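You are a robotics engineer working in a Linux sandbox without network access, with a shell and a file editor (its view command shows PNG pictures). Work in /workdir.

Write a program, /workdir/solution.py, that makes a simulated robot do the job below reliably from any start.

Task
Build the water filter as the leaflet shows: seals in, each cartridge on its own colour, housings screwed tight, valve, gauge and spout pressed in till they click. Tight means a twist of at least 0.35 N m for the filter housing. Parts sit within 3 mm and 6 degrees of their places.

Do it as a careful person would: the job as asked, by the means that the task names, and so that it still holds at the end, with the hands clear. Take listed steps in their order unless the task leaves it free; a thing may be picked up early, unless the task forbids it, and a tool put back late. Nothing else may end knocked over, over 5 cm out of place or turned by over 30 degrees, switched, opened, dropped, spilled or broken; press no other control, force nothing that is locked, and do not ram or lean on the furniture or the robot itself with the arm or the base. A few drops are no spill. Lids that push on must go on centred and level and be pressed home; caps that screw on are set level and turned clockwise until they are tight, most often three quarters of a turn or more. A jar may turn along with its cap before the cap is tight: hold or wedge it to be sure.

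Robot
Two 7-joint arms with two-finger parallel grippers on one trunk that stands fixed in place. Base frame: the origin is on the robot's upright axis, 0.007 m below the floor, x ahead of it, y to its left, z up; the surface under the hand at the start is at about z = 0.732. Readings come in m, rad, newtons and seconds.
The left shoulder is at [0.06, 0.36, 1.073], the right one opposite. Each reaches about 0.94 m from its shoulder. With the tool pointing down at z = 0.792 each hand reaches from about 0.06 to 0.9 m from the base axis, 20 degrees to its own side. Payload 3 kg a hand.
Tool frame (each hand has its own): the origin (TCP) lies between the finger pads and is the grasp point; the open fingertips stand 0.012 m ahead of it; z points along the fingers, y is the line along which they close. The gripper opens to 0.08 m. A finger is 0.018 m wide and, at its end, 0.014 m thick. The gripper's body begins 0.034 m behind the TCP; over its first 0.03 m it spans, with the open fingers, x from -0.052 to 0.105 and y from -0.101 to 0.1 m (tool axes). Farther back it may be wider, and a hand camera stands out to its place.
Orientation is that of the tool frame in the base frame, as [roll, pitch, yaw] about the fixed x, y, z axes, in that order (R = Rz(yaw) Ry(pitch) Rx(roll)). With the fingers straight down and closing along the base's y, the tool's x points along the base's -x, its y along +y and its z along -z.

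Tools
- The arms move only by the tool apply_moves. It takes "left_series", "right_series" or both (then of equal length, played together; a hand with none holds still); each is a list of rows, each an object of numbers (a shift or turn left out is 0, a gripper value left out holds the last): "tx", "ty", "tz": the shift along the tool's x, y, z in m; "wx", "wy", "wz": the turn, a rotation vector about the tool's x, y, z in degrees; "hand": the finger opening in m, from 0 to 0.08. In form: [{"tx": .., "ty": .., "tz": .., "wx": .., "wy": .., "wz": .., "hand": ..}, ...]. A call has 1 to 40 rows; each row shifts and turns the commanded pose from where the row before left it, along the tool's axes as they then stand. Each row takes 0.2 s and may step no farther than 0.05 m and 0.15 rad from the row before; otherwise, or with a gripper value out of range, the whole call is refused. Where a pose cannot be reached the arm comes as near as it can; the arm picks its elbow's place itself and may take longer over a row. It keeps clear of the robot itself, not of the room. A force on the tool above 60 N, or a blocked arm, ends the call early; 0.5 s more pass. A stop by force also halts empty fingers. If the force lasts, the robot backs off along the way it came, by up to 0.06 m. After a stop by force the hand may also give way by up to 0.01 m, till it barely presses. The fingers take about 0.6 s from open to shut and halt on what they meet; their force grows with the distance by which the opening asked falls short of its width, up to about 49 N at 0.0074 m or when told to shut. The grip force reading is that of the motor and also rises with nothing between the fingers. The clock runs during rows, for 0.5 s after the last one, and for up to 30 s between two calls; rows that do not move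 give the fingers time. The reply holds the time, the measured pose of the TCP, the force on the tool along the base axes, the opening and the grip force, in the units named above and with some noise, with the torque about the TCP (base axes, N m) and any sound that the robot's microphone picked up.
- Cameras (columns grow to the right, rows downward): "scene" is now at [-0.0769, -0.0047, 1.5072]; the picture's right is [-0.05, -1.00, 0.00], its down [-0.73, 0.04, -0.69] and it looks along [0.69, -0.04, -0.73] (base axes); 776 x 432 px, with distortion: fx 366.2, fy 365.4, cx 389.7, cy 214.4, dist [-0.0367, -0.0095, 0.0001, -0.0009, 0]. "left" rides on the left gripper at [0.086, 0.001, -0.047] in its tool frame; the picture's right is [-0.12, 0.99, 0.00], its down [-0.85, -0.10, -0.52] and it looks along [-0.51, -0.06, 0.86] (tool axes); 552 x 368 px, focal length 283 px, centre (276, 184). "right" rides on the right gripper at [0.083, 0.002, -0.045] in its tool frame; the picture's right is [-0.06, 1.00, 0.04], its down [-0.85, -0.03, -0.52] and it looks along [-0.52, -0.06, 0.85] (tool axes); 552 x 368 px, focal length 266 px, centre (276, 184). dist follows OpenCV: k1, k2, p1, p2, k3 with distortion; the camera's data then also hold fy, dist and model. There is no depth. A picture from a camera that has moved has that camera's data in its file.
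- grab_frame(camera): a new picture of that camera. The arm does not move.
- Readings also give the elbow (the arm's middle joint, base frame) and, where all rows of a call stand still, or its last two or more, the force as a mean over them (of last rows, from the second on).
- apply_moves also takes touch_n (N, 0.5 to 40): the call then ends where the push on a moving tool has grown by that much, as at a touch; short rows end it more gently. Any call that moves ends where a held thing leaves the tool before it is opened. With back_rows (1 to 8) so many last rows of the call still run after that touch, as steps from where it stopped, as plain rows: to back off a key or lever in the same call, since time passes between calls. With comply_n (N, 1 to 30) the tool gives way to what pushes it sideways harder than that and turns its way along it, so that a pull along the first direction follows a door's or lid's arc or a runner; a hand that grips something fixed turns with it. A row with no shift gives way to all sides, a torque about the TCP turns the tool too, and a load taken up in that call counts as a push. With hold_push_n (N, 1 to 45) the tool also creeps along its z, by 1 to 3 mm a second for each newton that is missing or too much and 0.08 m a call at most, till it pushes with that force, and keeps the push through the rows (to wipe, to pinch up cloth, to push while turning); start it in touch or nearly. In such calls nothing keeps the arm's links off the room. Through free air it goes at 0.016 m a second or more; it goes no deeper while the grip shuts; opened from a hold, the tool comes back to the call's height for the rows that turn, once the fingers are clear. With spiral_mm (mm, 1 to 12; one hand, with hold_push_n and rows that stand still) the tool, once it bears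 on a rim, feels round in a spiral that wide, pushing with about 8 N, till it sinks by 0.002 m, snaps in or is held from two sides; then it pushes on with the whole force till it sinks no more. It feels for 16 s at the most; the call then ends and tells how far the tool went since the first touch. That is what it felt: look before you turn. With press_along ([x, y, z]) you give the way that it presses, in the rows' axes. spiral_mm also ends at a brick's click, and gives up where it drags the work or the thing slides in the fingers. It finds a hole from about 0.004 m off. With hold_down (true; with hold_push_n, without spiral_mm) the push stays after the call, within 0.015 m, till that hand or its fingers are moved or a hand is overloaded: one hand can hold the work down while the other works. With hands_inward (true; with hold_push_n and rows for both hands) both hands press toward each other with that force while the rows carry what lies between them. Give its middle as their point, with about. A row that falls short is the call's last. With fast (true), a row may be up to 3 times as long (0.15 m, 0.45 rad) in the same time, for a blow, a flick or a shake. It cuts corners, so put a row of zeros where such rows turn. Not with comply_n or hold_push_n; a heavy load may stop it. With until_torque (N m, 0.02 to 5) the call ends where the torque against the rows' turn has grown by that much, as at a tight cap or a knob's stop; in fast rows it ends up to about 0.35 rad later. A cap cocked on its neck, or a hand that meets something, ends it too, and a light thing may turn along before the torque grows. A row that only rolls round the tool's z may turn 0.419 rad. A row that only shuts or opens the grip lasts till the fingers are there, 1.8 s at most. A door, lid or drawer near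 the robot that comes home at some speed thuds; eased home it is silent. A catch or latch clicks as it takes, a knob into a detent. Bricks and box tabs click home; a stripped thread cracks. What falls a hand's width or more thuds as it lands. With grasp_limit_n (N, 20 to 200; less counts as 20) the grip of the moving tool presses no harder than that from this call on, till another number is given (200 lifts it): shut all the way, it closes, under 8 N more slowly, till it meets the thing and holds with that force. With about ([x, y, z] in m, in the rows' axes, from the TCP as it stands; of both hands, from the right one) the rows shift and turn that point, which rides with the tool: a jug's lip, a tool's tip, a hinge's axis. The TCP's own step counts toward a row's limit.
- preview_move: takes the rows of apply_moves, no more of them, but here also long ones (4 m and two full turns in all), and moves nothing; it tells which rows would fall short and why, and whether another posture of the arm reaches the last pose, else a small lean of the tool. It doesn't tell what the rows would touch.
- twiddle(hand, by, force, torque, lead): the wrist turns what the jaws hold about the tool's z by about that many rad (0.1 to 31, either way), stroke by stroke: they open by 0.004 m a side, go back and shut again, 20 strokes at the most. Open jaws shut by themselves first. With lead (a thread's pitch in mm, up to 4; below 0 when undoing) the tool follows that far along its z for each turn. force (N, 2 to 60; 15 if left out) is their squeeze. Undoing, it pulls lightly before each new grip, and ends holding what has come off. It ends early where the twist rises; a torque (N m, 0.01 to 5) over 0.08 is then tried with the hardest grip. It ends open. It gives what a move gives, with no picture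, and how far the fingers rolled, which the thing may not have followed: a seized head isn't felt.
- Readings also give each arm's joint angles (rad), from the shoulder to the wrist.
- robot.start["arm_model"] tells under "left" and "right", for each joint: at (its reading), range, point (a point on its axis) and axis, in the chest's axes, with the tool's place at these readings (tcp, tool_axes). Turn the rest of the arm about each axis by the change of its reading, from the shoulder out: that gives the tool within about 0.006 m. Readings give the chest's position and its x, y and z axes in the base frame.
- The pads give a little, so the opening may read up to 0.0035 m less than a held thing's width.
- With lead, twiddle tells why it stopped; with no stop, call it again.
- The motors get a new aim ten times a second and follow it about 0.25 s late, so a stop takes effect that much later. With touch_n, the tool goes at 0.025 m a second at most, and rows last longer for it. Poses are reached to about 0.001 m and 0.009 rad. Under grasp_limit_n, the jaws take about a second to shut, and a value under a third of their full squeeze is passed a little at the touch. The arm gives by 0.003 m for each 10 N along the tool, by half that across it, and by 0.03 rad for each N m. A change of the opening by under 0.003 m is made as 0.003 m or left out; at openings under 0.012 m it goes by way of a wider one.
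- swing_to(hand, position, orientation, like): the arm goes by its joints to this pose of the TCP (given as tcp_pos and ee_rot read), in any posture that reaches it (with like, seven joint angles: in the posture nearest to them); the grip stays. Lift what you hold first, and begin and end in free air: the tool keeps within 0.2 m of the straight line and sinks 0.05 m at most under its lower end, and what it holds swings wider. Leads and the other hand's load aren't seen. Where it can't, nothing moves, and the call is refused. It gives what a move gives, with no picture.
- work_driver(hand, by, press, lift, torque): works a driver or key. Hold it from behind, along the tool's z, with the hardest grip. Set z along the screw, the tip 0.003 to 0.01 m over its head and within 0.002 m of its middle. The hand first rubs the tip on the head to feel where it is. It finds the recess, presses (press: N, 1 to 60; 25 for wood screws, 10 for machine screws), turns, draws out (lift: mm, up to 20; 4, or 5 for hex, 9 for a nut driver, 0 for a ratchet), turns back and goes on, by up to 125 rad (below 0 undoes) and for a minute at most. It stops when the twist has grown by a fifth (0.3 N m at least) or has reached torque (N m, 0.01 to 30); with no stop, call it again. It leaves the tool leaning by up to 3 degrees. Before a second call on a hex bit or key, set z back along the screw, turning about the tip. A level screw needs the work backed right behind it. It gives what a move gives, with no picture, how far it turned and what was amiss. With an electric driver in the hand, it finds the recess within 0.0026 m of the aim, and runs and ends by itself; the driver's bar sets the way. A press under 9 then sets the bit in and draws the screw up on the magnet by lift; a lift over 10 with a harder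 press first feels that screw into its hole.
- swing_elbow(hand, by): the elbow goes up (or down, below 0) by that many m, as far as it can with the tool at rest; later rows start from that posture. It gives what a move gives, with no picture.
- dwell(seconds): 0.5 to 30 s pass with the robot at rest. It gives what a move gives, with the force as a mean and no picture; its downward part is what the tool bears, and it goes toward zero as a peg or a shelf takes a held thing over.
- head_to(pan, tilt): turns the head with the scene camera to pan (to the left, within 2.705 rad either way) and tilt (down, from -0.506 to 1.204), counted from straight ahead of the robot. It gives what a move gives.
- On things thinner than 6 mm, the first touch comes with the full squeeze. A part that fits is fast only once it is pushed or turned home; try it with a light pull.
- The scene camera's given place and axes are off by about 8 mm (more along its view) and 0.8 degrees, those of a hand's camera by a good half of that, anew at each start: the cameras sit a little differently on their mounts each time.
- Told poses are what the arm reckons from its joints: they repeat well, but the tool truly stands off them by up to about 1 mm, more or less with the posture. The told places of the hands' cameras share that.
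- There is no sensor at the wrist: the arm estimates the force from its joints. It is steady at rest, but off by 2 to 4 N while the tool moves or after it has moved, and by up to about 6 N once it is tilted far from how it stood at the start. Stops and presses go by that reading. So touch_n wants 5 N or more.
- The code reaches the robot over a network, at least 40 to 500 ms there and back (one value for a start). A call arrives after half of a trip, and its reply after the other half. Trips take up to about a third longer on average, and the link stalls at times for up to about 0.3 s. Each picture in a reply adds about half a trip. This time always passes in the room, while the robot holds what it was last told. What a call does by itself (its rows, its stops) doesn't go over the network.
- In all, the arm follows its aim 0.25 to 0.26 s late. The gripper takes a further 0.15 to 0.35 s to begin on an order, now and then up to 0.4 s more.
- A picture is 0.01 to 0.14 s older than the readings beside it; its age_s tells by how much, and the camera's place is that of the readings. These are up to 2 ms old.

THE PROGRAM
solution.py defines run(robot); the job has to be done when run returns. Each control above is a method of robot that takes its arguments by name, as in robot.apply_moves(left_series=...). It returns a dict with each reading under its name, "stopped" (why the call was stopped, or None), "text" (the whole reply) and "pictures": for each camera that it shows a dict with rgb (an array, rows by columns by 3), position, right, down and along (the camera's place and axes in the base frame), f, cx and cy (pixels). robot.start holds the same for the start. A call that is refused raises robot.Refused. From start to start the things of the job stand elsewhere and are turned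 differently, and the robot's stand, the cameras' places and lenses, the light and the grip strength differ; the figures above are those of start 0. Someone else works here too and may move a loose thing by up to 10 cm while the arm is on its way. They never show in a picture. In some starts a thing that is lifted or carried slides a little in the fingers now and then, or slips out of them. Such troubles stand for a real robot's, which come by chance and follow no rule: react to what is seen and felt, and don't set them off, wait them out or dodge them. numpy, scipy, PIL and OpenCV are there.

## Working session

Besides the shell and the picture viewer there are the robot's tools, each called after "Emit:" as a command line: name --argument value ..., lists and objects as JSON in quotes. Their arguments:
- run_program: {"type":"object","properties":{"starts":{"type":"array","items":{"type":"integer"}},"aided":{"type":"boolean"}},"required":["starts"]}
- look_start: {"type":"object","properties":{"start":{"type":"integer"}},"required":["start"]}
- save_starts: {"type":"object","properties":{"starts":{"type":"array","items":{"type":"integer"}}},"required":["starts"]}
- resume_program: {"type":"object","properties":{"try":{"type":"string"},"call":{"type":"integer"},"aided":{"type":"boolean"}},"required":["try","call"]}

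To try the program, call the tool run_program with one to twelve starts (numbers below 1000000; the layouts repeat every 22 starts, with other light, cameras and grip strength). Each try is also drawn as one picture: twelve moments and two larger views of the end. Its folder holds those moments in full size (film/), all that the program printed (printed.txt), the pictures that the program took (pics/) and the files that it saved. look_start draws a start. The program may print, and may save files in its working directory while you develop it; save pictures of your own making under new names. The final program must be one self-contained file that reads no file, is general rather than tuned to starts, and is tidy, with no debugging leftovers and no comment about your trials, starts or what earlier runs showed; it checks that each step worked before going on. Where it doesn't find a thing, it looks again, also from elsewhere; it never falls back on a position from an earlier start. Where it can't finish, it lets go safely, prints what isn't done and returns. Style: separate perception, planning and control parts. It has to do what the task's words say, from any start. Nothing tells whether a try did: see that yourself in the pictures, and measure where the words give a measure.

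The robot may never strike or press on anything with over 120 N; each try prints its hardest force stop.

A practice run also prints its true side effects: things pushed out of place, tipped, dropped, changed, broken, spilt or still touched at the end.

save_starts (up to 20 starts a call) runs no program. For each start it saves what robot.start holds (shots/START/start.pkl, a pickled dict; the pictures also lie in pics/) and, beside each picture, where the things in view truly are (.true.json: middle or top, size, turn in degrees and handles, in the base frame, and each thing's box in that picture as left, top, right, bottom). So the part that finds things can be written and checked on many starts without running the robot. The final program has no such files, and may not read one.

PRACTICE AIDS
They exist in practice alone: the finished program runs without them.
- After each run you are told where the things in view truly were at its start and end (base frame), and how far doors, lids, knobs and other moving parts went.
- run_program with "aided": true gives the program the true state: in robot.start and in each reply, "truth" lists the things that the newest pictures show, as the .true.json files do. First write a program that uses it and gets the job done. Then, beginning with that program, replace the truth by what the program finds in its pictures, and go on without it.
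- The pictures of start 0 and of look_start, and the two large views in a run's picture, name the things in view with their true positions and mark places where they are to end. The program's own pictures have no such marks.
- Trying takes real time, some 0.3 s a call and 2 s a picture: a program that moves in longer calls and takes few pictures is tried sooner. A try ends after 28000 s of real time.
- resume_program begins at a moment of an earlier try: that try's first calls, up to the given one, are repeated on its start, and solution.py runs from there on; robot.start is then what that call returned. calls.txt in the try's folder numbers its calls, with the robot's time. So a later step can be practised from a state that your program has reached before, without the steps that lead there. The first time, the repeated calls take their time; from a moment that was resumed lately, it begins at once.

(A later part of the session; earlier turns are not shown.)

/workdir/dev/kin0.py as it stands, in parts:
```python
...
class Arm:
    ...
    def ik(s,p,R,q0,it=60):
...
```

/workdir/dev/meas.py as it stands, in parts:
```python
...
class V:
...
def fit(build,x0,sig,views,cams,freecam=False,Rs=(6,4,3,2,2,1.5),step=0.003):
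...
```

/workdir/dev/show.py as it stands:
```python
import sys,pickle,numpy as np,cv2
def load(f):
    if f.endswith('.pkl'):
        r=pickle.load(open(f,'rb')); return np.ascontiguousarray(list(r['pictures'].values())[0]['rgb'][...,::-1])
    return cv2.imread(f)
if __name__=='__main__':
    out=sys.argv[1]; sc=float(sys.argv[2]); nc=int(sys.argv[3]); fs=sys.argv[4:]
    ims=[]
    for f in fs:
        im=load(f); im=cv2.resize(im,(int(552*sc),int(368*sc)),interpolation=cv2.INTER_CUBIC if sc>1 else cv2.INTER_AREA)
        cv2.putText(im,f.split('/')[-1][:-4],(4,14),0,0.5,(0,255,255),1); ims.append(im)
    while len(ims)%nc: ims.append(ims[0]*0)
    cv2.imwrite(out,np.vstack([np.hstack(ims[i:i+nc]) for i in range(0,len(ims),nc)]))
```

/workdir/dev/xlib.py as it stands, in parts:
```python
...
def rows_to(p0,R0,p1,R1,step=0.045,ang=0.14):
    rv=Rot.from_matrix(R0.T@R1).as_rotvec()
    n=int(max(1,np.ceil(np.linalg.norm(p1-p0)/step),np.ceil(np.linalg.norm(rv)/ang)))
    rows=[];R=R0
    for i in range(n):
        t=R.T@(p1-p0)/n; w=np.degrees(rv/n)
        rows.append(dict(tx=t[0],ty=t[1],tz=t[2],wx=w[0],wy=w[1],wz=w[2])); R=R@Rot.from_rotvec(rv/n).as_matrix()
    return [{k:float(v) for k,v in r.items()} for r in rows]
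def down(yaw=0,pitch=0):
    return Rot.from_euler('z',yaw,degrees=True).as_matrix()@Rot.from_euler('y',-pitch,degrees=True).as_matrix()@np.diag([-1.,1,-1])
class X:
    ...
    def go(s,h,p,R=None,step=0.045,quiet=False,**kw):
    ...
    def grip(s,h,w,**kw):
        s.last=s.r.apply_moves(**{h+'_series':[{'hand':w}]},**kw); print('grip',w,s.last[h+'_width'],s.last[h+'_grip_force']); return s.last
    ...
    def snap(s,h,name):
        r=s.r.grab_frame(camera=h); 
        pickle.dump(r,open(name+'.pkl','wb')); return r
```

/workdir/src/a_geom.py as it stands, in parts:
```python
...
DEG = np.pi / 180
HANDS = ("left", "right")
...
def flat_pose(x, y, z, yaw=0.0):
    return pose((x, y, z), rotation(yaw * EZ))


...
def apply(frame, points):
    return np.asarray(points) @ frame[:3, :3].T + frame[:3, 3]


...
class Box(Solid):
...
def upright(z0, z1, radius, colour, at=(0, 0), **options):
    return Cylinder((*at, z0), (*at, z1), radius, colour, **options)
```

View /workdir/dev/a.png

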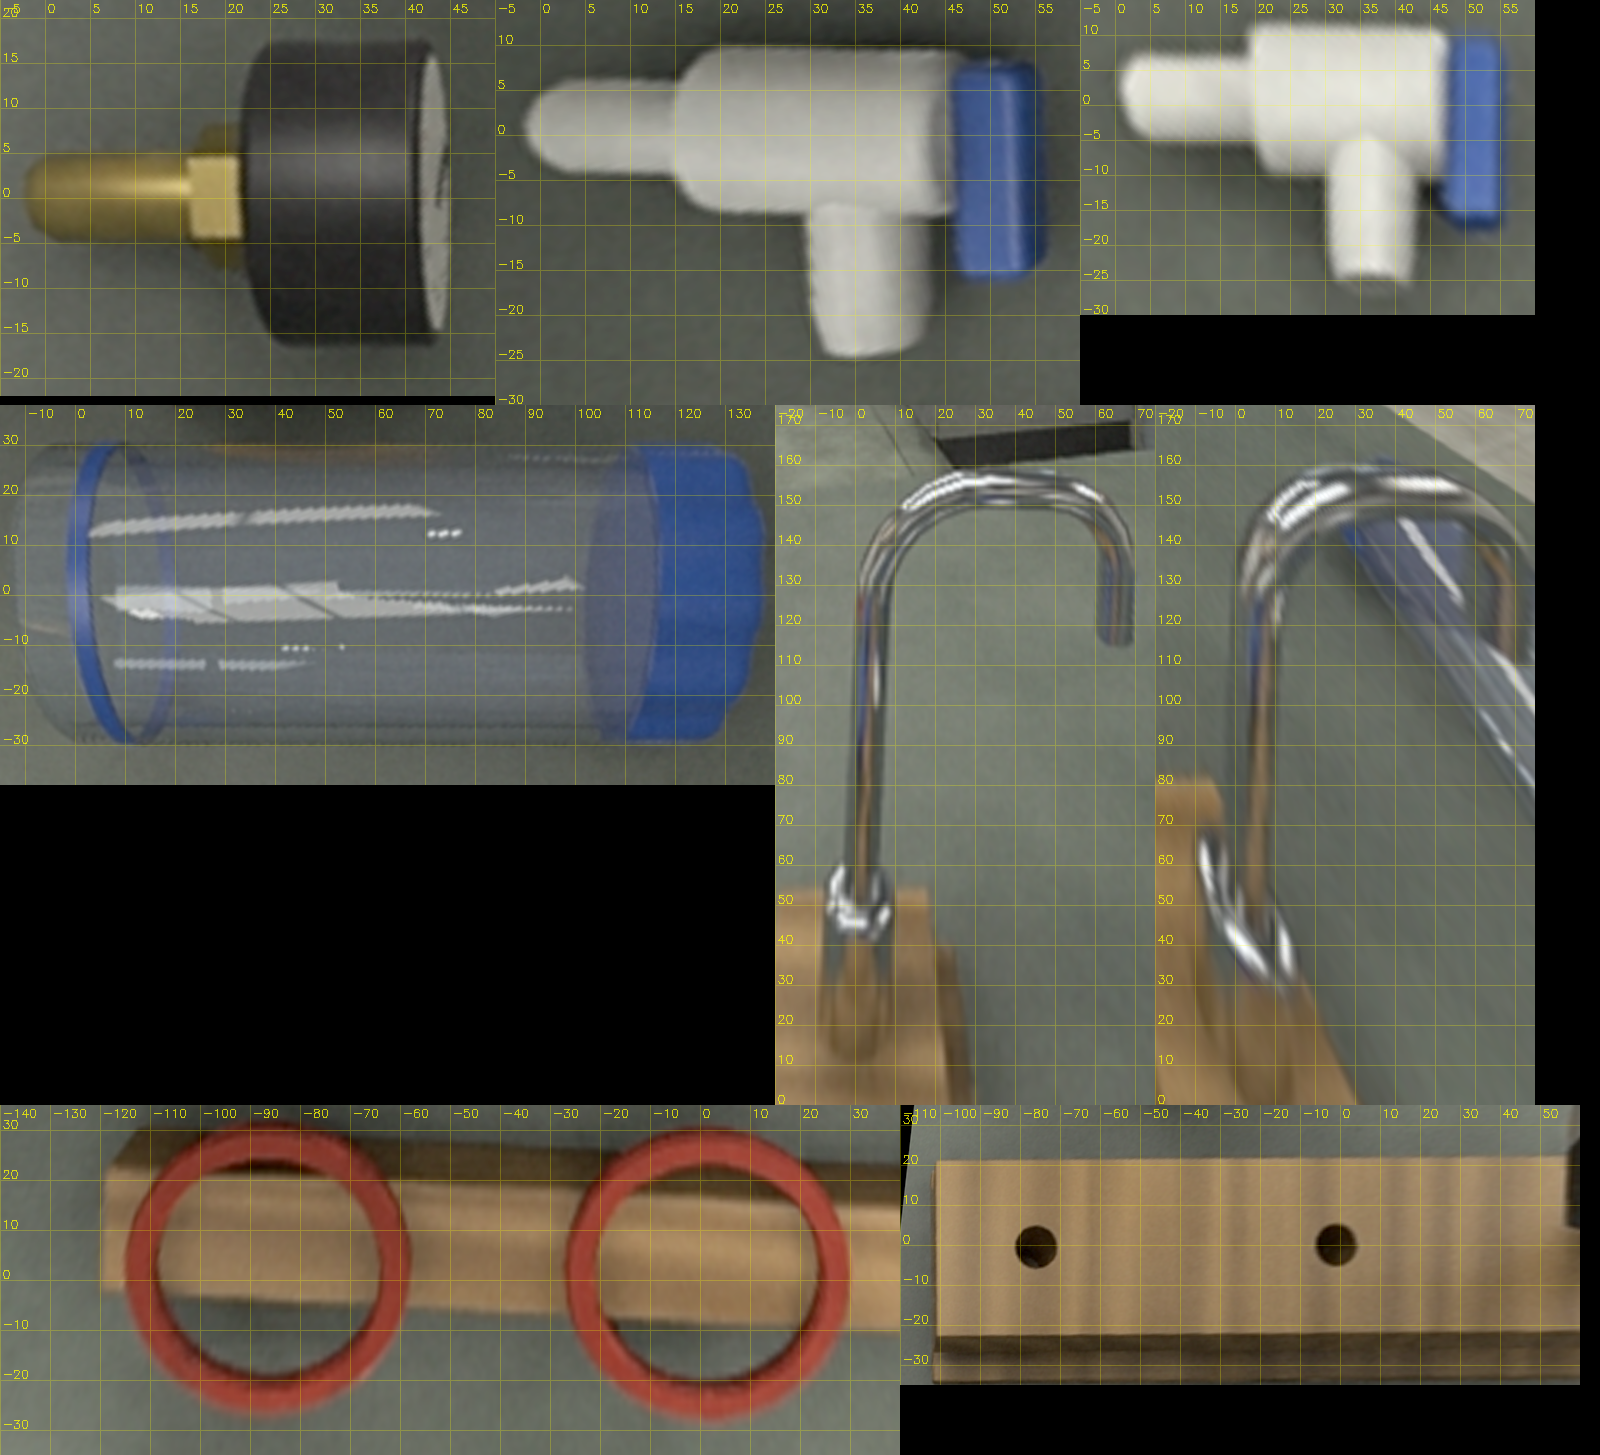

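```bash
cd /workdir
cat >> dev/xlib.py <<'E'
import sys; sys.path.insert(0,'/workdir/src')
import meas as M
from kin0 import Arm
from a_geom import *
from a_geom import pose as mkpose
def pose(r,h): return np.array(r[h+'_tcp_pos']), Rot.from_euler('xyz',r[h+'_ee_rot']).as_matrix()
BASE=[Box((-.135,-.064,0.003),(.135,.064,.025),1)]
for k in(-1,0,1): BASE+=[upright(.025,.041,.036,1,(k*.086,.022),bore=.0293,rims=(1,)),upright(.025,.047,.006,1,(k*.086,.022))]
for x_ in(-.115,-.043,.115): BASE+=[upright(.025,.043,.0105,1,(x_,-.044),bore=.005)]
class Y(X):
    def __init__(s,robot):
        super().__init__(robot); s.arms=None
        if 'arm_model' in robot.start: s.arms={h:Arm(robot.start,h) for h in HANDS}
        else:
            st=pickle.load(open('/workdir/shots/11/start.pkl','rb')); s.arms={h:Arm(st,h) for h in HANDS}
    def swing(s,h,p,R,q0=None):
        q0=np.array(s.last[h+'_joint angles']) if q0 is None else np.array(q0)
        q,e=s.arms[h].ik(np.array(p),R,q0); q=q[0]
        if e[0]>1e-3: print('IK err',e)
        s.last=s.r.swing_to(hand=h,position=[float(v) for v in p],orientation=[float(v) for v in Rot.from_matrix(R).as_euler('xyz')],like=[float(v) for v in q])
        if s.last['stopped']: print('swing stopped',s.last['stopped'])
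    def look(s,h,target,dist,R,name):
        cp,cR=s.cam[h]; s.swing(h,np.array(target)-dist*(R@cR[:,2])-R@cp,R); s.snap(h,name); return M.V(name+'.pkl')
    def truth(s,name,r=None):
        return [t for t in (r or s.last).get('truth',[]) if name in t['name']]
    def tr(s,name):
        print('   truth',[(t['name'],t['centre'],t['yaw'],t['tilt'],t['size']) for t in s.truth(name)])
    def mv(s,h,rows,**kw):
        s.last=s.r.apply_moves(**{h+'_series':rows},**kw); s.tell(h); return s.last
    def tell(s,h):
        r=s.last; extra=[l for l in r['text'].split('\n') if not l.startswith(('t:','left_','right_','chest','head pan','left joints','right joints'))]
        print(' ',h,r[h+'_tcp_pos'],'F',r[h+'_contact_force'],'T',r[h+'_ft_torque'],'w',r[h+'_width'],r[h+'_grip_force'],extra)
    def fitbase(s,h,t):
        c=np.array(t['centre']); vs=[s.look(h,c,.26,down(y,p),'b%s%d'%(h[0],i)) for i,(y,p) in enumerate([(-70,-5),(0,5),(70,-5)])]
        s.cams=getattr(s,'cams',{'left':np.zeros(6),'right':np.zeros(6)})
        x=M.fit(lambda p:(BASE,flat_pose(*p)),[c[0],c[1],c[2]-.025,t['yaw']*DEG],[.002,.002,.002,.02],vs,s.cams,True,Rs=(10,8,6,4,3,2,2),step=.00313)
        print('base',x,np.degrees(x[3]),t['centre'],s.cams); return flat_pose(*x)
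E
cat > solution.py <<'E'
import sys; sys.path.insert(0,'/workdir/dev')
from xlib import *
def run(robot):
    x=Y(robot); h='left'
    seals=sorted([t['centre'] for t in x.truth('red seal')],key=lambda c:c[1]); tb=x.truth('filter base')[0]
    x.swing('right',[0.4,-0.45,1.1],down())
    B=x.fitbase(h,tb); pickle.dump((B,x.cams,x.cam,robot.start['truth']),open('/workdir/dev/st11.pkl','wb'))
    x.swing(h,[0.6,0.1,1.0],down())
    for i in range(3): x.mv(h,[{'tx':0.0}])
    for i in range(4): x.go(h,[0.6,0.1,1.0],down())
    for i in range(4): x.mv(h,[{'tx':0.0005}])
    for k,(c,w) in enumerate(zip(seals,(0.054,0.050,0.045))):
        c=np.array(c); R=down(65); S=apply(B,[(k-1)*.086,.022,0])
        x.go(h,c+[0,0,.15],R); x.grip(h,0.072); x.go(h,c+[0,0,.03],R); x.go(h,c+[0,0,.007],R); x.snap(h,'s%da'%k)
        x.mv(h,[{'hand':w}]); x.snap(h,'s%db'%k); x.go(h,c+[0,0,.15],R); x.snap(h,'s%dc'%k); x.tell(h)
        x.go(h,S+[0,0,.17],R); x.go(h,S+[0,0,.041+.012+.002],R); x.go(h,S+[0,0,.041+.012+.002],R); x.last=x.snap(h,'s%dd'%k); x.tr('red seal')
        x.mv(h,[{'hand':0.066}]); x.go(h,S+[0,0,.12],R); x.last=x.snap(h,'s%de'%k); x.tr('red seal'); print('socket',S)
        x.go(h,S+[0,0,.2],R)
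E
```

```text
(no output)
```

Emit:
run_program --starts '[11]' --aided true

```text
start 11: the program crashed; ended at 52 s after 35 calls; force stops 0; side effects: none; picture: runs/006_start11/film.png
truly, at the start (base frame, m): filter base middle [0.531, 0.077, 0.742], turned -12.0 degrees; red seal middle [0.753, 0.214, 0.733], turned 3.0 degrees; white sediment cartridge middle [0.799, 0.107, 0.767], turned -126.0 degrees; red seal middle [0.732, 0.138, 0.733], turned -43.0 degrees; black carbon cartridge middle [0.71, -0.115, 0.767], turned 96.0 degrees; red seal middle [0.713, 0.048, 0.733], turned -172.0 degrees; orange mineral cartridge middle [0.725, 0.329, 0.767], turned 117.0 degrees; filter housing middle [0.508, -0.11, 0.746], turned 108.0 degrees; filter housing middle [0.526, 0.294, 0.781], turned 175.0 degrees; filter housing middle [0.868, -0.174, 0.746], turned 32.0 degrees; inlet valve middle [0.523, -0.047, 0.725], turned -162.0 degrees; pressure gauge middle [0.772, -0.191, 0.73], turned -127.0 degrees; swan neck spout middle [0.682, -0.29, 0.8], turned -125.0 degrees; cardamom cup middle [0.549, 0.466, 0.734], turned 49.0 degrees; fittings block middle [0.643, -0.224, 0.728], turned -125.0 degrees; chilli cup middle [0.655, 0.453, 0.734], turned -27.0 degrees
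truly, at the end (base frame, m): filter base middle [0.531, 0.077, 0.742], turned -12.0 degrees; red seal middle [0.753, 0.214, 0.733], turned 4.0 degrees; white sediment cartridge middle [0.799, 0.107, 0.767], turned -126.0 degrees; red seal middle [0.733, 0.137, 0.733], turned -43.0 degrees; black carbon cartridge middle [0.71, -0.115, 0.767], turned 96.0 degrees; red seal middle [0.454, 0.122, 0.758], turned -173.0 degrees; filter housing middle [0.508, -0.11, 0.746], turned 108.0 degrees; filter housing middle [0.526, 0.294, 0.781], turned 175.0 degrees; filter housing middle [0.868, -0.174, 0.746], turned 32.0 degrees; inlet valve middle [0.523, -0.047, 0.725], turned -162.0 degrees; pressure gauge middle [0.772, -0.191, 0.73], turned -127.0 degrees; swan neck spout middle [0.682, -0.29, 0.8], turned -125.0 degrees; seal rest middle [0.734, 0.132, 0.724], turned -105.0 degrees; cardamom cup middle [0.549, 0.466, 0.734], turned 49.0 degrees; turmeric cup middle [0.715, 0.403, 0.734], turned -164.0 degrees; fittings block middle [0.643, -0.224, 0.728], turned -125.0 degrees
g [-0.17  0.31  0.12] stop None F [0.2, -0.1, -0.6] q [0.452, 0.965, -0.009, 1.395, 0.019, 0.784, 1.569] [] 1.3
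left at [0.7144 0.0486 0.7415] err mm [1.4 0.6 1.5] deg [-0.19 -0.27 -0.51] stop None F [5.0, 2.0, 1.9] q [0.452, 1.014, -0.01, 1.37, 0.017, 0.754, 1.56] [] 0.7
  left [0.7129, 0.048, 0.7403] F [-0.1, 1.2, -0.2] T [-0.21, 0.15, 0.03] w 0.0544 0.0 []
left at [0.7132 0.0475 0.8829] err mm [ 0.2 -0.5 -0.1] deg [0.14 0.03 0.41] stop None F [1.7, 2.2, -1.4] q [0.468, 0.754, -0.026, 1.44, 0.019, 0.949, 1.576] [] 3.0
  left [0.7132, 0.0475, 0.8829] F [1.7, 2.2, -1.4] T [-0.18, 0.29, -0.07] w 0.0537 0.5 []
left at [0.4512 0.1179 0.8883] err mm [0.1 1.3 0.3] deg [-0.01 -0.03 -0.22] stop None F [0.8, -1.1, -0.6] q [0.557, 0.07, -0.002, 2.532, 0.0, 0.539, 1.684] [] 3.2
left at [0.4512 0.1168 0.7733] err mm [0.1 0.2 0.3] deg [ 0.04  0.08 -0.22] stop None F [0.1, 2.6, -1.6] q [0.557, 0.398, -0.002, 2.496, 0.003, 0.251, 1.684] [] 2.4
left at [0.4513 0.1156 0.7734] err mm [ 0.2 -1.   0.4] deg [0.04 0.08 0.29] stop None F [-0.3, 2.4, -1.3] q [0.562, 0.398, -0.003, 2.492, 0.005, 0.253, 1.695] [] 1.3
   truth [('red seal', [0.753, 0.214, 0.733], 4.0, 0, [0.057, 0.057, 0.004]), ('red seal', [0.733, 0.137, 0.733], -43.0, 0, [0.057, 0.057, 0.004]), ('red seal', [0.455, 0.122, 0.762], -170.0, 1, [0.057, 0.057, 0.004])]
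  left [0.4513, 0.1156, 0.7734] F [-0.3, 2.4, -1.3] T [-0.39, 0.13, -0.06] w 0.0658 0.1 []
left at [0.4508 0.118  0.8372] err mm [-0.3  1.4 -0.8] deg [-0.12  0.02 -0.22] stop None F [0.5, 1.5, -0.3] q [0.562, 0.204, -0.007, 2.534, 0.005, 0.401, 1.682] [] 0.7
   truth [('red seal', [0.753, 0.214, 0.733], 4.0, 0, [0.057, 0.057, 0.004]), ('red seal', [0.733, 0.137, 0.733], -43.0, 0, [0.057, 0.057, 0.004]), ('red seal', [0.454, 0.122, 0.758], -173.0, 22, [0.057, 0.057, 0.004])]
socket [0.4511 0.1166 0.718 ]
Traceback (most recent call last):
  File "solution.py", line 18, in run
    x.go(h,S+[0,0,.2],R)
    ~~~~^^^^^^^^^^^^^^^^
  File "/workdir/dev/xlib.py", line 23, in go
    p0,R0=pose(s.last,h)
          ~~~~^^^^^^^^^^
  File "/workdir/dev/xlib.py", line 46, in pose
    def pose(r,h): return np.array(r[h+'_tcp_pos']), Rot.from_euler('xyz',r[h+'_ee_rot']).as_matrix()
                                   ~^^^^^^^^^^^^^^
KeyError: 'left_tcp_pos'
```

```bash
cd /workdir; head -20 runs/006_start11/printed.txt | cut -c1-200; python3 -c "
import pickle; r=pickle.load(open('runs/006_start11/s0a.pkl','rb')); print(r.keys(), r['text'])"; python3 dev/show.py dev/b.png 0.9 3 runs/006_start11/s0{a,b,c,d,e}.pkl
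```

```text
rms 0.453 n 1512.0 of 2868
base [ 0.5306  0.0772  0.718  -0.21  ] -12.029926604316593 [0.531, 0.077, 0.742] {'left': array([ 0.0053, -0.0022,  0.0034,  0.0076,  0.0024,  0.002 ]), 'right': array([0., 0., 0., 0., 0., 0.])}
  left [0.6003, 0.1002, 1.0003] F [0.4, 0.6, -1.5] T [-0.14, 0.03, -0.15] w 0.08 0.0 []
  left [0.6003, 0.1002, 1.0004] F [0.4, 0.6, -1.5] T [-0.15, 0.04, -0.16] w 0.08 0.1 []
  left [0.6002, 0.1002, 1.0004] F [0.4, 0.6, -1.5] T [-0.16, 0.03, -0.14] w 0.08 0.1 []
left at [0.6002 0.1002 0.9992] err mm [ 0.2  0.2 -0.8] deg [-0.09  0.17  0.03] stop None F [-0.1, 0.3, -0.8] q [0.274, 0.23, 0.183, 1.963, -0.047, 0.953, 0.482] [] 0.6
left at [0.6001 0.0999 1.0002] err mm [ 0.1 -0.1  0.2] deg [-0.09 -0.29 -0.02] stop None F [-0.3, 0.5, -1.3] q [0.276, 0.225, 0.183, 1.97, -0.051, 0.944, 0.483] [] 0.6
left at [0.6001 0.0998 1.0001] err mm [ 0.1 -0.2  0.1] deg [ 0.38 -0.4   0.02] stop None F [0.2, 1.0, -1.2] q [0.279, 0.227, 0.182, 1.967, -0.061, 0.949, 0.492] [] 0.9
left at [0.5991 0.0999 1.0001] err mm [-0.9 -0.1  0.1] deg [-0.09  0.17  0.09] stop None F [-0.1, 1.4, -1.7] q [0.274, 0.227, 0.183, 1.967, -0.045, 0.955, 0.482] [] 0.6
  left [0.5991, 0.0999, 1.0002] F [-0.1, 1.3, -1.6] T [-0.26, 0.06, -0.1] w 0.08 0.1 []
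  left [0.598, 0.1001, 1.0001] F [0.1, 1.7, -1.6] T [-0.3, 0.09, -0.14] w 0.08 0.1 []
  left [0.598, 0.1001, 1.0001] F [0.1, 1.8, -1.6] T [-0.31, 0.07, -0.14] w 0.08 0.1 []
  left [0.5972, 0.1001, 1.0001] F [0.2, 2.4, -1.1] T [-0.37, 0.1, -0.15] w 0.08 0.0 []
left at [0.7132 0.0479 0.8827] err mm [ 0.2 -0.1 -0.3] deg [0.14 0.03 0.29] stop None F [0.0, 1.2, -0.3] q [0.456, 0.754, -0.012, 1.44, 0.007, 0.951, 1.583] [] 1.5
grip 0.072 0.072 0.0
left at [0.7127 0.048  0.763 ] err mm [-0.3  0.   0. ] deg [-0.17  0.31  0.12] stop None F [0.2, -0.1, -0.6] q [0.452, 0.965, -0.009, 1.395, 0.019, 0.784, 1.569] [] 1.3
left at [0.7144 0.0486 0.7415] err mm [1.4 0.6 1.5] deg [-0.19 -0.27 -0.51] stop None F [5.0, 2.0, 1.9] q [0.452, 1.014, -0.01, 1.37, 0.017, 0.754, 1.56] [] 0.7
  left [0.7129, 0.048, 0.7403] F [-0.1, 1.2, -0.2] T [-0.21, 0.15, 0.03] w 0.0544 0.0 []
left at [0.7132 0.0475 0.8829] err mm [ 0.2 -0.5 -0.1] deg [0.14 0.03 0.41] stop None F [1.7, 2.2, -1.4] q [0.468, 0.754, -0.026, 1.44, 0.019, 0.949, 1.576] [] 3.0
  left [0.7132, 0.0475, 0.8829] F [1.7, 2.2, -1.4] T [-0.18, 0.29, -0.07] w 0.0537 0.5 []
dict_keys(['stopped', 'text', 'taken', 'truth', 'pictures']) taken
```

View /workdir/dev/b.png

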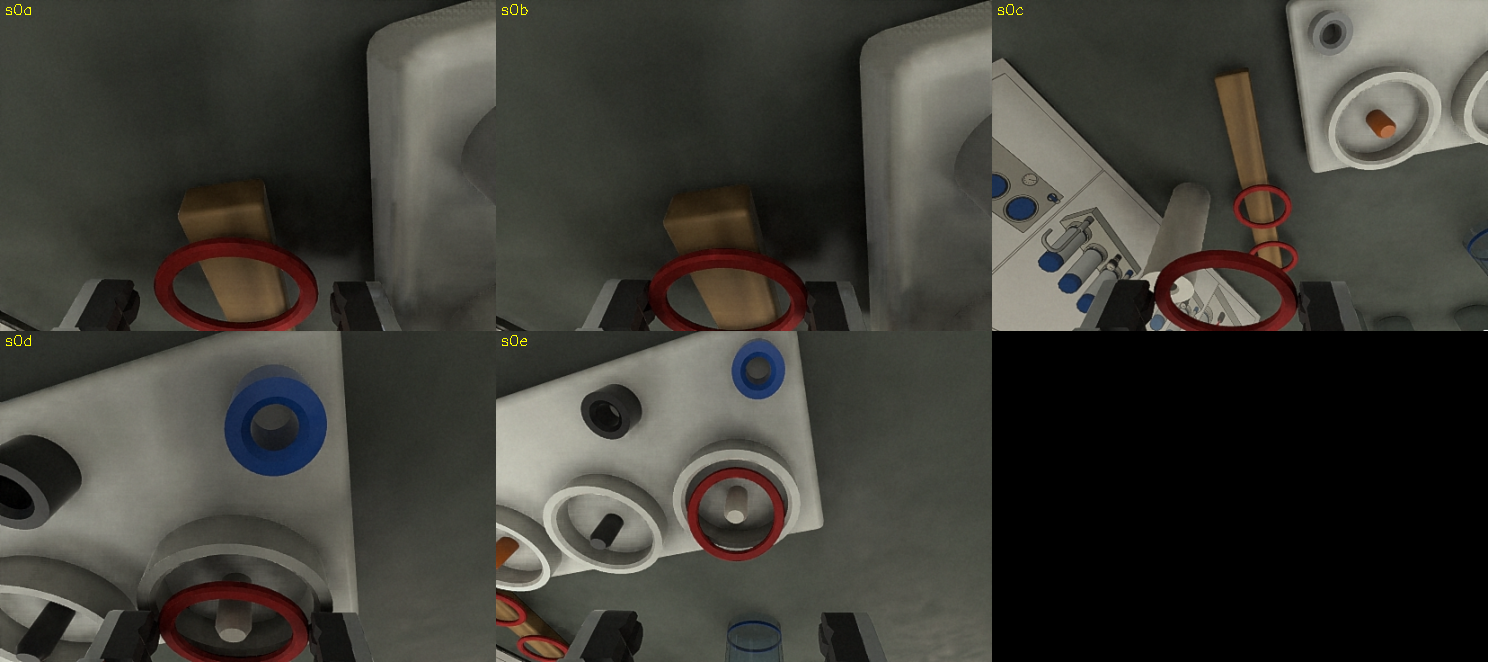

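```bash
cd /workdir; python3 -c "
import sys; sys.path.insert(0,'dev')
from show import *
ims=[load('runs/006_start11/s0%s.pkl'%k)[250:,60:480] for k in 'abd']
a=cv2.resize(np.vstack(ims),None,fx=2.4,fy=2.4,interpolation=cv2.INTER_CUBIC)
h=[cv2.resize(load('runs/005_start0/hand%d.pkl'%k)[115:285,190:400],None,fx=2.5,fy=2.5,interpolation=cv2.INTER_CUBIC) for k in (0,4)]
h=np.vstack(h); n=min(len(a),len(h))
cv2.imwrite('dev/a.png',(255*(np.hstack([a[:n],h[:n]])/255)**0.6).astype(np.uint8))"
```

```text
(no output)
```

View /workdir/dev/a.png

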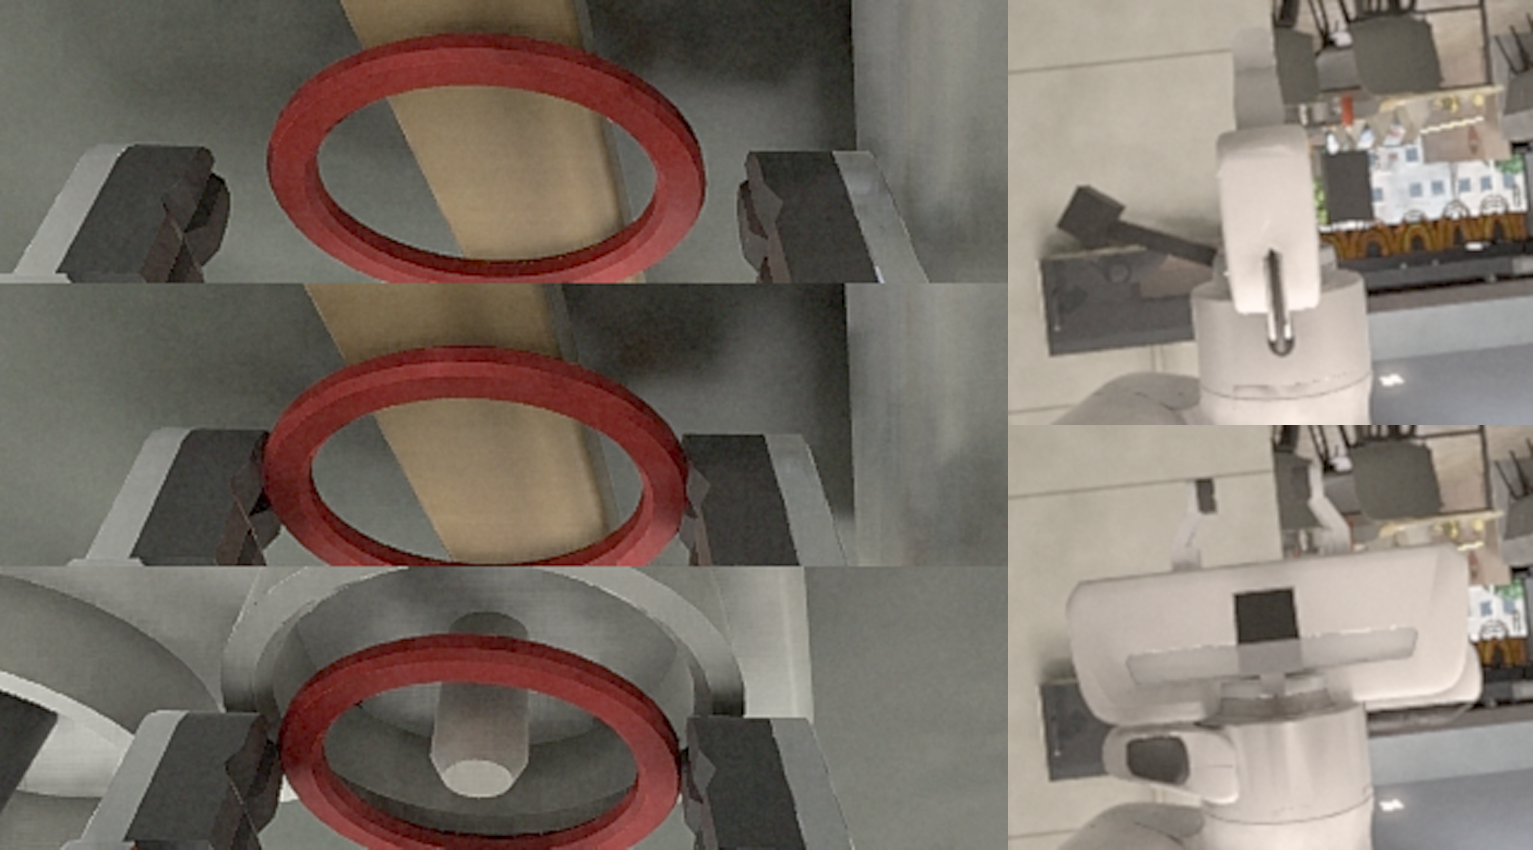

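```bash
cd /workdir; cat >> dev/xlib.py <<'E'
class Z(Y):
    def __init__(s,robot):
        super().__init__(robot); s.cmd={h:pose(robot.start,h) for h in HANDS}
    def swing(s,h,p,R,q0=None):
        super().swing(h,p,R,q0); s.cmd[h]=pose(s.last,h) if s.last['stopped'] else (np.array(p,float),R)
    def go(s,h,p,R=None,step=0.045,hand=None,**kw):
        p0,R0=s.cmd[h]; R=R0 if R is None else R; p=np.array(p,float)
        rows=rows_to(p0,R0,p,R,step)
        if hand is not None: rows[0]['hand']=hand
        while rows:
            s.last=s.r.apply_moves(**{h+'_series':rows[:40]},**kw); rows=rows[40:]
            if s.last['stopped']: break
        q,Q=pose(s.last,h); s.cmd[h]=(q,Q) if s.last['stopped'] or kw else (p,R)
        if s.last['stopped'] or kw or np.linalg.norm(q-p)>0.0012: print('  go err',np.round((q-p)*1e3,1),end=''); s.tell(h)
    def mv(s,h,rows,**kw):
        super().mv(h,rows,**kw)
        if kw or any(k!='hand' for r in rows for k in r): s.cmd[h]=pose(s.last,h)
    def snap(s,h,name):
        r=super().snap(h,name); s.last=dict(s.last,truth=r.get('truth',[])); return r
    def rel(s,h,name,label=''):
        p,R=pose(s.last,h); ts=s.truth(name)
        if not ts: print('  none'); return
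        t=min(ts,key=lambda t:np.linalg.norm(t['centre']-p))
        print('  ',label,name,'in tool mm',np.round(R.T@(t['centre']-p)*1e3,1),'at',t['centre'],'tilt',t['tilt'],'yaw',t['yaw'],t['size'],'w',s.last[h+'_width'],s.last[h+'_grip_force'],'F',s.last[h+'_contact_force'])
E
cat > solution.py <<'E'
import sys; sys.path.insert(0,'/workdir/dev')
from xlib import *
def run(robot):
    x=Z(robot); h='left'
    seals=sorted([t['centre'] for t in x.truth('red seal')],key=lambda c:c[1]); tb=x.truth('filter base')[0]
    x.swing('right',[0.4,-0.45,1.1],down())
    B=x.fitbase(h,tb); pickle.dump((B,x.cams,x.cam,robot.start['truth']),open('/workdir/dev/st18.pkl','wb'))
    x.swing(h,[0.65,0.1,0.95],down()); x.snap(h,'ov')
    for k,(c,w,d) in enumerate(zip(seals,(0.053,0.046,0.0),(0.005,0.007,0.0102))):
        c=np.array(c); R=down(90 if w else 90); S=apply(B,[(k-1)*.086,.022,0]); off=np.zeros(3) if w else 0.0255*R[:,1]
        print('--- seal',k,w,c)
        x.go(h,c+off+[0,0,.1],R,hand=0.07 if w else 0.016); x.go(h,c+off+[0,0,.03]); x.go(h,c+off+[0,0,d],step=.01); x.rel(h,'red seal','down')
        x.mv(h,[{'hand':w}]); x.rel(h,'red seal','shut'); x.go(h,c+off+[0,0,.03]); x.rel(h,'red seal','up');  x.go(h,c+off+[0,0,.15]); x.snap(h,'s%dc'%k);x.rel(h,'red seal','high')
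        x.go(h,S+off+[0,0,.17]); x.go(h,S+off+[0,0,.041+.012+.001]);  x.snap(h,'s%dd'%k); x.rel(h,'red seal','over')
        x.mv(h,[{'hand':0.066 if w else 0.014}]); x.rel(h,'red seal','open'); x.go(h,S+off+[0,0,.12]); x.snap(h,'s%de'%k); x.rel(h,'red seal','end'); print('socket',S)
        x.go(h,S+[0,0,.2]); x.go(h,[0.65,0.1,0.95]); x.snap(h,'ov')
E
```

```text
(no output)
```

Emit:
run_program --starts '[18]' --aided true

```text
start 18: the program ran to its end; ended at 60 s after 57 calls; force stops 0; side effects: none; picture: runs/007_start18/film.png
truly, at the start (base frame, m): filter base middle [0.484, 0.163, 0.741], turned -17.0 degrees; red seal middle [0.716, 0.19, 0.732], turned -15.0 degrees; white sediment cartridge middle [0.594, 0.327, 0.766], turned 53.0 degrees; red seal middle [0.714, 0.105, 0.732], turned -22.0 degrees; black carbon cartridge middle [0.751, 0.28, 0.766], turned 26.0 degrees; red seal middle [0.708, 0.013, 0.732], turned -166.0 degrees; orange mineral cartridge middle [0.666, 0.326, 0.766], turned 112.0 degrees; filter housing middle [0.632, -0.047, 0.744], turned 70.0 degrees; filter housing middle [0.439, -0.257, 0.744], turned -77.0 degrees; filter housing middle [0.819, -0.105, 0.78], turned 152.0 degrees; inlet valve middle [0.425, -0.031, 0.724], turned -168.0 degrees; pressure gauge middle [0.741, -0.086, 0.729], turned -68.0 degrees; swan neck spout middle [0.746, -0.222, 0.799], turned -90.0 degrees; fittings block middle [0.676, -0.191, 0.727], turned -90.0 degrees; cardamom cup middle [0.592, 0.399, 0.733], turned 51.0 degrees; chilli cup middle [0.68, 0.455, 0.733], turned -53.0 degrees
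truly, at the end (base frame, m): filter base middle [0.484, 0.163, 0.741], turned -17.0 degrees; red seal middle [0.572, 0.159, 0.758], turned -14.0 degrees; white sediment cartridge middle [0.594, 0.327, 0.766], turned 53.0 degrees; red seal middle [0.713, 0.106, 0.732], turned -16.0 degrees; black carbon cartridge middle [0.751, 0.28, 0.766], turned 26.0 degrees; red seal middle [0.71, 0.013, 0.732], turned -163.0 degrees; orange mineral cartridge middle [0.666, 0.326, 0.766], turned 112.0 degrees; filter housing middle [0.632, -0.047, 0.744], turned 70.0 degrees; filter housing middle [0.439, -0.257, 0.744], turned -77.0 degrees; filter housing middle [0.819, -0.105, 0.78], turned 152.0 degrees; inlet valve middle [0.425, -0.031, 0.724], turned -168.0 degrees; pressure gauge middle [0.741, -0.086, 0.729], turned -68.0 degrees; swan neck spout middle [0.746, -0.222, 0.799], turned -90.0 degrees; seal rest middle [0.715, 0.101, 0.723], turned -93.0 degrees; leaflet middle [0.91, 0.165, 0.849], turned -90.0 degrees; fittings block middle [0.676, -0.191, 0.727], turned -90.0 degrees
1051, 0.7398] F [1.4, 3.2, 2.7] T [-0.35, 0.15, 0.05] w 0.0462 1.7 []
   shut red seal in tool mm [0.1 0.2 7.8] at [0.714, 0.105, 0.732] tilt 0 yaw -22.0 [0.057, 0.057, 0.004] w 0.0462 1.7 F [1.4, 3.2, 2.7]
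   up red seal in tool mm [-0.4 -0.5 12.6] at [0.714, 0.105, 0.749] tilt 1 yaw -22.0 [0.057, 0.057, 0.004] w 0.046 0.4 F [1.6, 3.3, 1.5]
   high red seal in tool mm [ -0.3   0.8 149.5] at [0.713, 0.106, 0.732] tilt 0 yaw -16.0 [0.057, 0.057, 0.004] w 0.046 0.1 F [0.8, 1.7, 0.8]
   over red seal in tool mm [  -5.7 -226.    37.4] at [0.716, 0.19, 0.732] tilt 0 yaw -14.0 [0.057, 0.057, 0.004] w 0.0458 0.0 F [-3.0, 4.1, 7.9]
  left [0.4899, 0.1838, 0.7701] F [1.0, 1.9, 0.4] T [-0.22, 0.1, -0.02] w 0.066 0.1 []
   open red seal in tool mm [  -6.  -226.2   37.7] at [0.716, 0.19, 0.732] tilt 0 yaw -14.0 [0.057, 0.057, 0.004] w 0.066 0.1 F [1.0, 1.9, 0.4]
   end red seal in tool mm [  -5.1 -225.7  104.2] at [0.716, 0.19, 0.732] tilt 0 yaw -14.0 [0.057, 0.057, 0.004] w 0.066 0.1 F [2.3, 2.0, 1.2]
socket [0.49   0.1838 0.7164]
  go err [ 1.  -0.3 -0.7]  left [0.651, 0.0997, 0.9493] F [1.5, 1.2, 1.6] T [-0.22, 0.06, 0.11] w 0.066 0.1 []
--- seal 2 0.0 [0.716 0.19  0.732]
   down red seal in tool mm [ -0.7 -25.4  10.2] at [0.716, 0.19, 0.732] tilt 0 yaw -15.0 [0.057, 0.057, 0.004] w 0.0163 0.0 F [1.9, 1.6, 1.5]
  left [0.6905, 0.1893, 0.7421] F [1.8, 1.7, 1.5] T [-0.17, 0.16, 0.14] w 0.0053 67.1 []
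   shut red seal in tool mm [ -0.7 -24.5  10. ] at [0.715, 0.19, 0.732] tilt 0 yaw -15.0 [0.057, 0.057, 0.004] w 0.0053 67.1 F [1.8, 1.7, 1.5]
   up red seal in tool mm [ -0.  -24.8  10. ] at [0.715, 0.19, 0.751] tilt 0 yaw -15.0 [0.057, 0.057, 0.004] w 0.0053 66.9 F [1.2, 2.8, 0.8]
   high red seal in tool mm [ -0.3 -24.6  10. ] at [0.715, 0.19, 0.871] tilt 0 yaw -15.0 [0.057, 0.057, 0.004] w 0.0053 67.3 F [0.4, -0.2, 0.6]
   over red seal in tool mm [ -0.7 -23.9  10.6] at [0.571, 0.159, 0.76] tilt 0 yaw -15.0 [0.057, 0.057, 0.004] w 0.0053 67.2 F [1.3, 3.3, 1.4]
  left [0.5452, 0.1579, 0.7706] F [-3.3, 3.3, 4.9] T [-0.32, 0.17, 0.04] w 0.0138 0.1 []
   open red seal in tool mm [ -1.1 -26.8  12.5] at [0.572, 0.159, 0.758] tilt 0 yaw -14.0 [0.057, 0.057, 0.004] w 0.0138 0.1 F [-3.3, 3.3, 4.9]
   end red seal in tool mm [ -1.1 -25.5  78.2] at [0.572, 0.159, 0.758] tilt 0 yaw -14.0 [0.057, 0.057, 0.004] w 0.0143 0.1 F [1.1, 0.9, 1.2]
socket [0.5722 0.1585 0.7164]
  go err [-0.6 -0.3 -1. ]  left [0.6494, 0.0997, 0.949] F [2.3, 1.9, 1.9] T [-0.19, 0.16, 0.1] w 0.0143 0.0 []
```

```bash
cd /workdir; head -14 runs/007_start18/printed.txt | cut -c1-170;  python3 dev/show.py dev/b.png 0.9 3 runs/007_start18/s2{c,d,e}.pkl
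```

```text
rms 0.406 n 1616.0 of 2834
base [ 0.4835  0.1628  0.7164 -0.2989] -17.128320949786183 [0.484, 0.163, 0.741] {'left': array([ 0.0015, -0.0013, -0.0009,  0.0058, -0.0005, -0.0004]), 'right': array([0
--- seal 0 0.053 [0.708 0.013 0.732]
  go err [ 0.2 -0.4  1.2]  left [0.7082, 0.0126, 0.7632] F [1.4, 1.5, 2.4] T [-0.18, 0.01, 0.15] w 0.0699 0.1 []
   down red seal in tool mm [0.3 0.1 5.7] at [0.708, 0.013, 0.732] tilt 0 yaw -166.0 [0.057, 0.057, 0.004] w 0.0699 0.0 F [2.1, 0.8, -0.2]
  left [0.708, 0.0132, 0.7376] F [2.0, 1.1, -0.3] T [-0.15, 0.12, 0.0] w 0.0531 1.2 []
   shut red seal in tool mm [ 0.2 -0.   5.6] at [0.708, 0.013, 0.732] tilt 0 yaw -166.0 [0.057, 0.057, 0.004] w 0.0531 1.2 F [2.0, 1.1, -0.3]
   up red seal in tool mm [ 0.3 -0.3  9. ] at [0.708, 0.013, 0.753] tilt 0 yaw -166.0 [0.057, 0.057, 0.004] w 0.0531 0.7 F [1.9, 2.8, 1.6]
  go err [-0.4  0.4  1.4]  left [0.7076, 0.0134, 0.8834] F [1.4, 2.9, 1.2] T [-0.29, 0.15, -0.03] w 0.0529 0.1 []
   high red seal in tool mm [  0.9  -2.3 151.4] at [0.71, 0.013, 0.732] tilt 0 yaw -163.0 [0.057, 0.057, 0.004] w 0.0529 0.1 F [1.4, 2.9, 1.2]
   over red seal in tool mm [  19.4 -308.4   38.3] at [0.716, 0.19, 0.732] tilt 0 yaw -15.0 [0.057, 0.057, 0.004] w 0.0529 0.0 F [1.9, 1.4, 3.1]
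  left [0.4076, 0.2094, 0.7704] F [1.8, 1.7, 3.0] T [-0.06, 0.22, 0.09] w 0.066 0.0 []
   open red seal in tool mm [  19.6 -308.4   37.9] at [0.716, 0.19, 0.732] tilt 0 yaw -15.0 [0.057, 0.057, 0.004] w 0.066 0.0 F [1.8, 1.7, 3.0]
   end red seal in tool mm [  19.4 -308.4  104.9] at [0.716, 0.19, 0.732] tilt 0 yaw -15.0 [0.057, 0.057, 0.004] w 0.066 0.1 F [2.8, 2.3, 1.9]
```

View /workdir/dev/b.png

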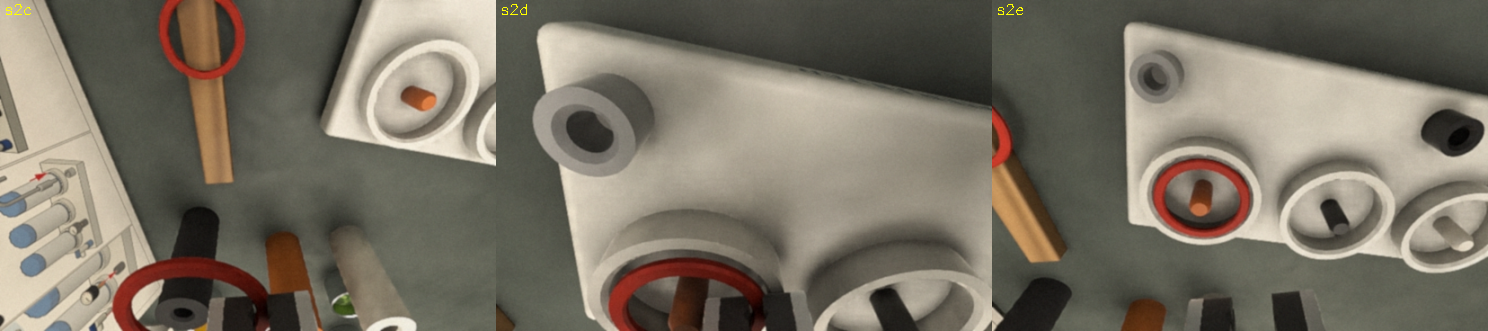

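```bash
cd /workdir; cat > solution.py <<'E'
import sys; sys.path.insert(0,'/workdir/dev')
from xlib import *
def run(robot):
    B,cams,cam,tr0=pickle.load(open('/workdir/dev/st18.pkl','rb'))
    robot.start=robot.dwell(seconds=0.5); x=Z(robot); x.cam=cam; h='left'
    S=apply(B,[.086,.022,0]); R=down(90)
    x.go(h,S+[0,0,.2],R,hand=0.023); x.go(h,S+[0,0,.1]); x.snap(h,'a'); x.go(h,S+[0,0,.06]); x.rel(h,'red seal')
    for z in np.arange(.056,.038,-.002):
        x.go(h,S+[0,0,z]); print(round(z,3),end=''); x.rel(h,'red seal'); 
        if 'click' in x.last['text'] or x.last['stopped']: x.tell(h)
        if x.last['left_contact_force'][2]>40: break
    x.go(h,S+[0,0,.1]); x.snap(h,'b'); x.rel(h,'red seal'); x.go(h,S+[0,0,.2])
    # cartridge
    c=np.array([t for t in tr0 if 'orange' in t['name']][0]['centre']); R=down(0)
    x.go(h,c+[0,0,.17],R,hand=0.06); x.snap(h,'c'); x.go(h,c+[0,0,.035]); x.mv(h,[{'hand':0.0}]); x.rel(h,'orange'); x.go(h,c+[0,0,.17]); x.snap(h,'d'); x.rel(h,'orange')
    x.go(h,S+[0,0,.2]); x.go(h,S+[0,0,.085+.055]); x.snap(h,'e')
    for z in np.arange(.048,.018,-.003):
        x.go(h,S+[0,0,z+.085]); print(round(z,3),end=''); x.rel(h,'orange'); 
        if 'click' in x.last['text'] or x.last['stopped']: x.tell(h)
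        if x.last['left_contact_force'][2]>40: break
    x.mv(h,[{'hand':0.06}]); x.go(h,S+[0,0,.25]); x.snap(h,'f'); x.rel(h,'orange')
E
```

```text
(no output)
```

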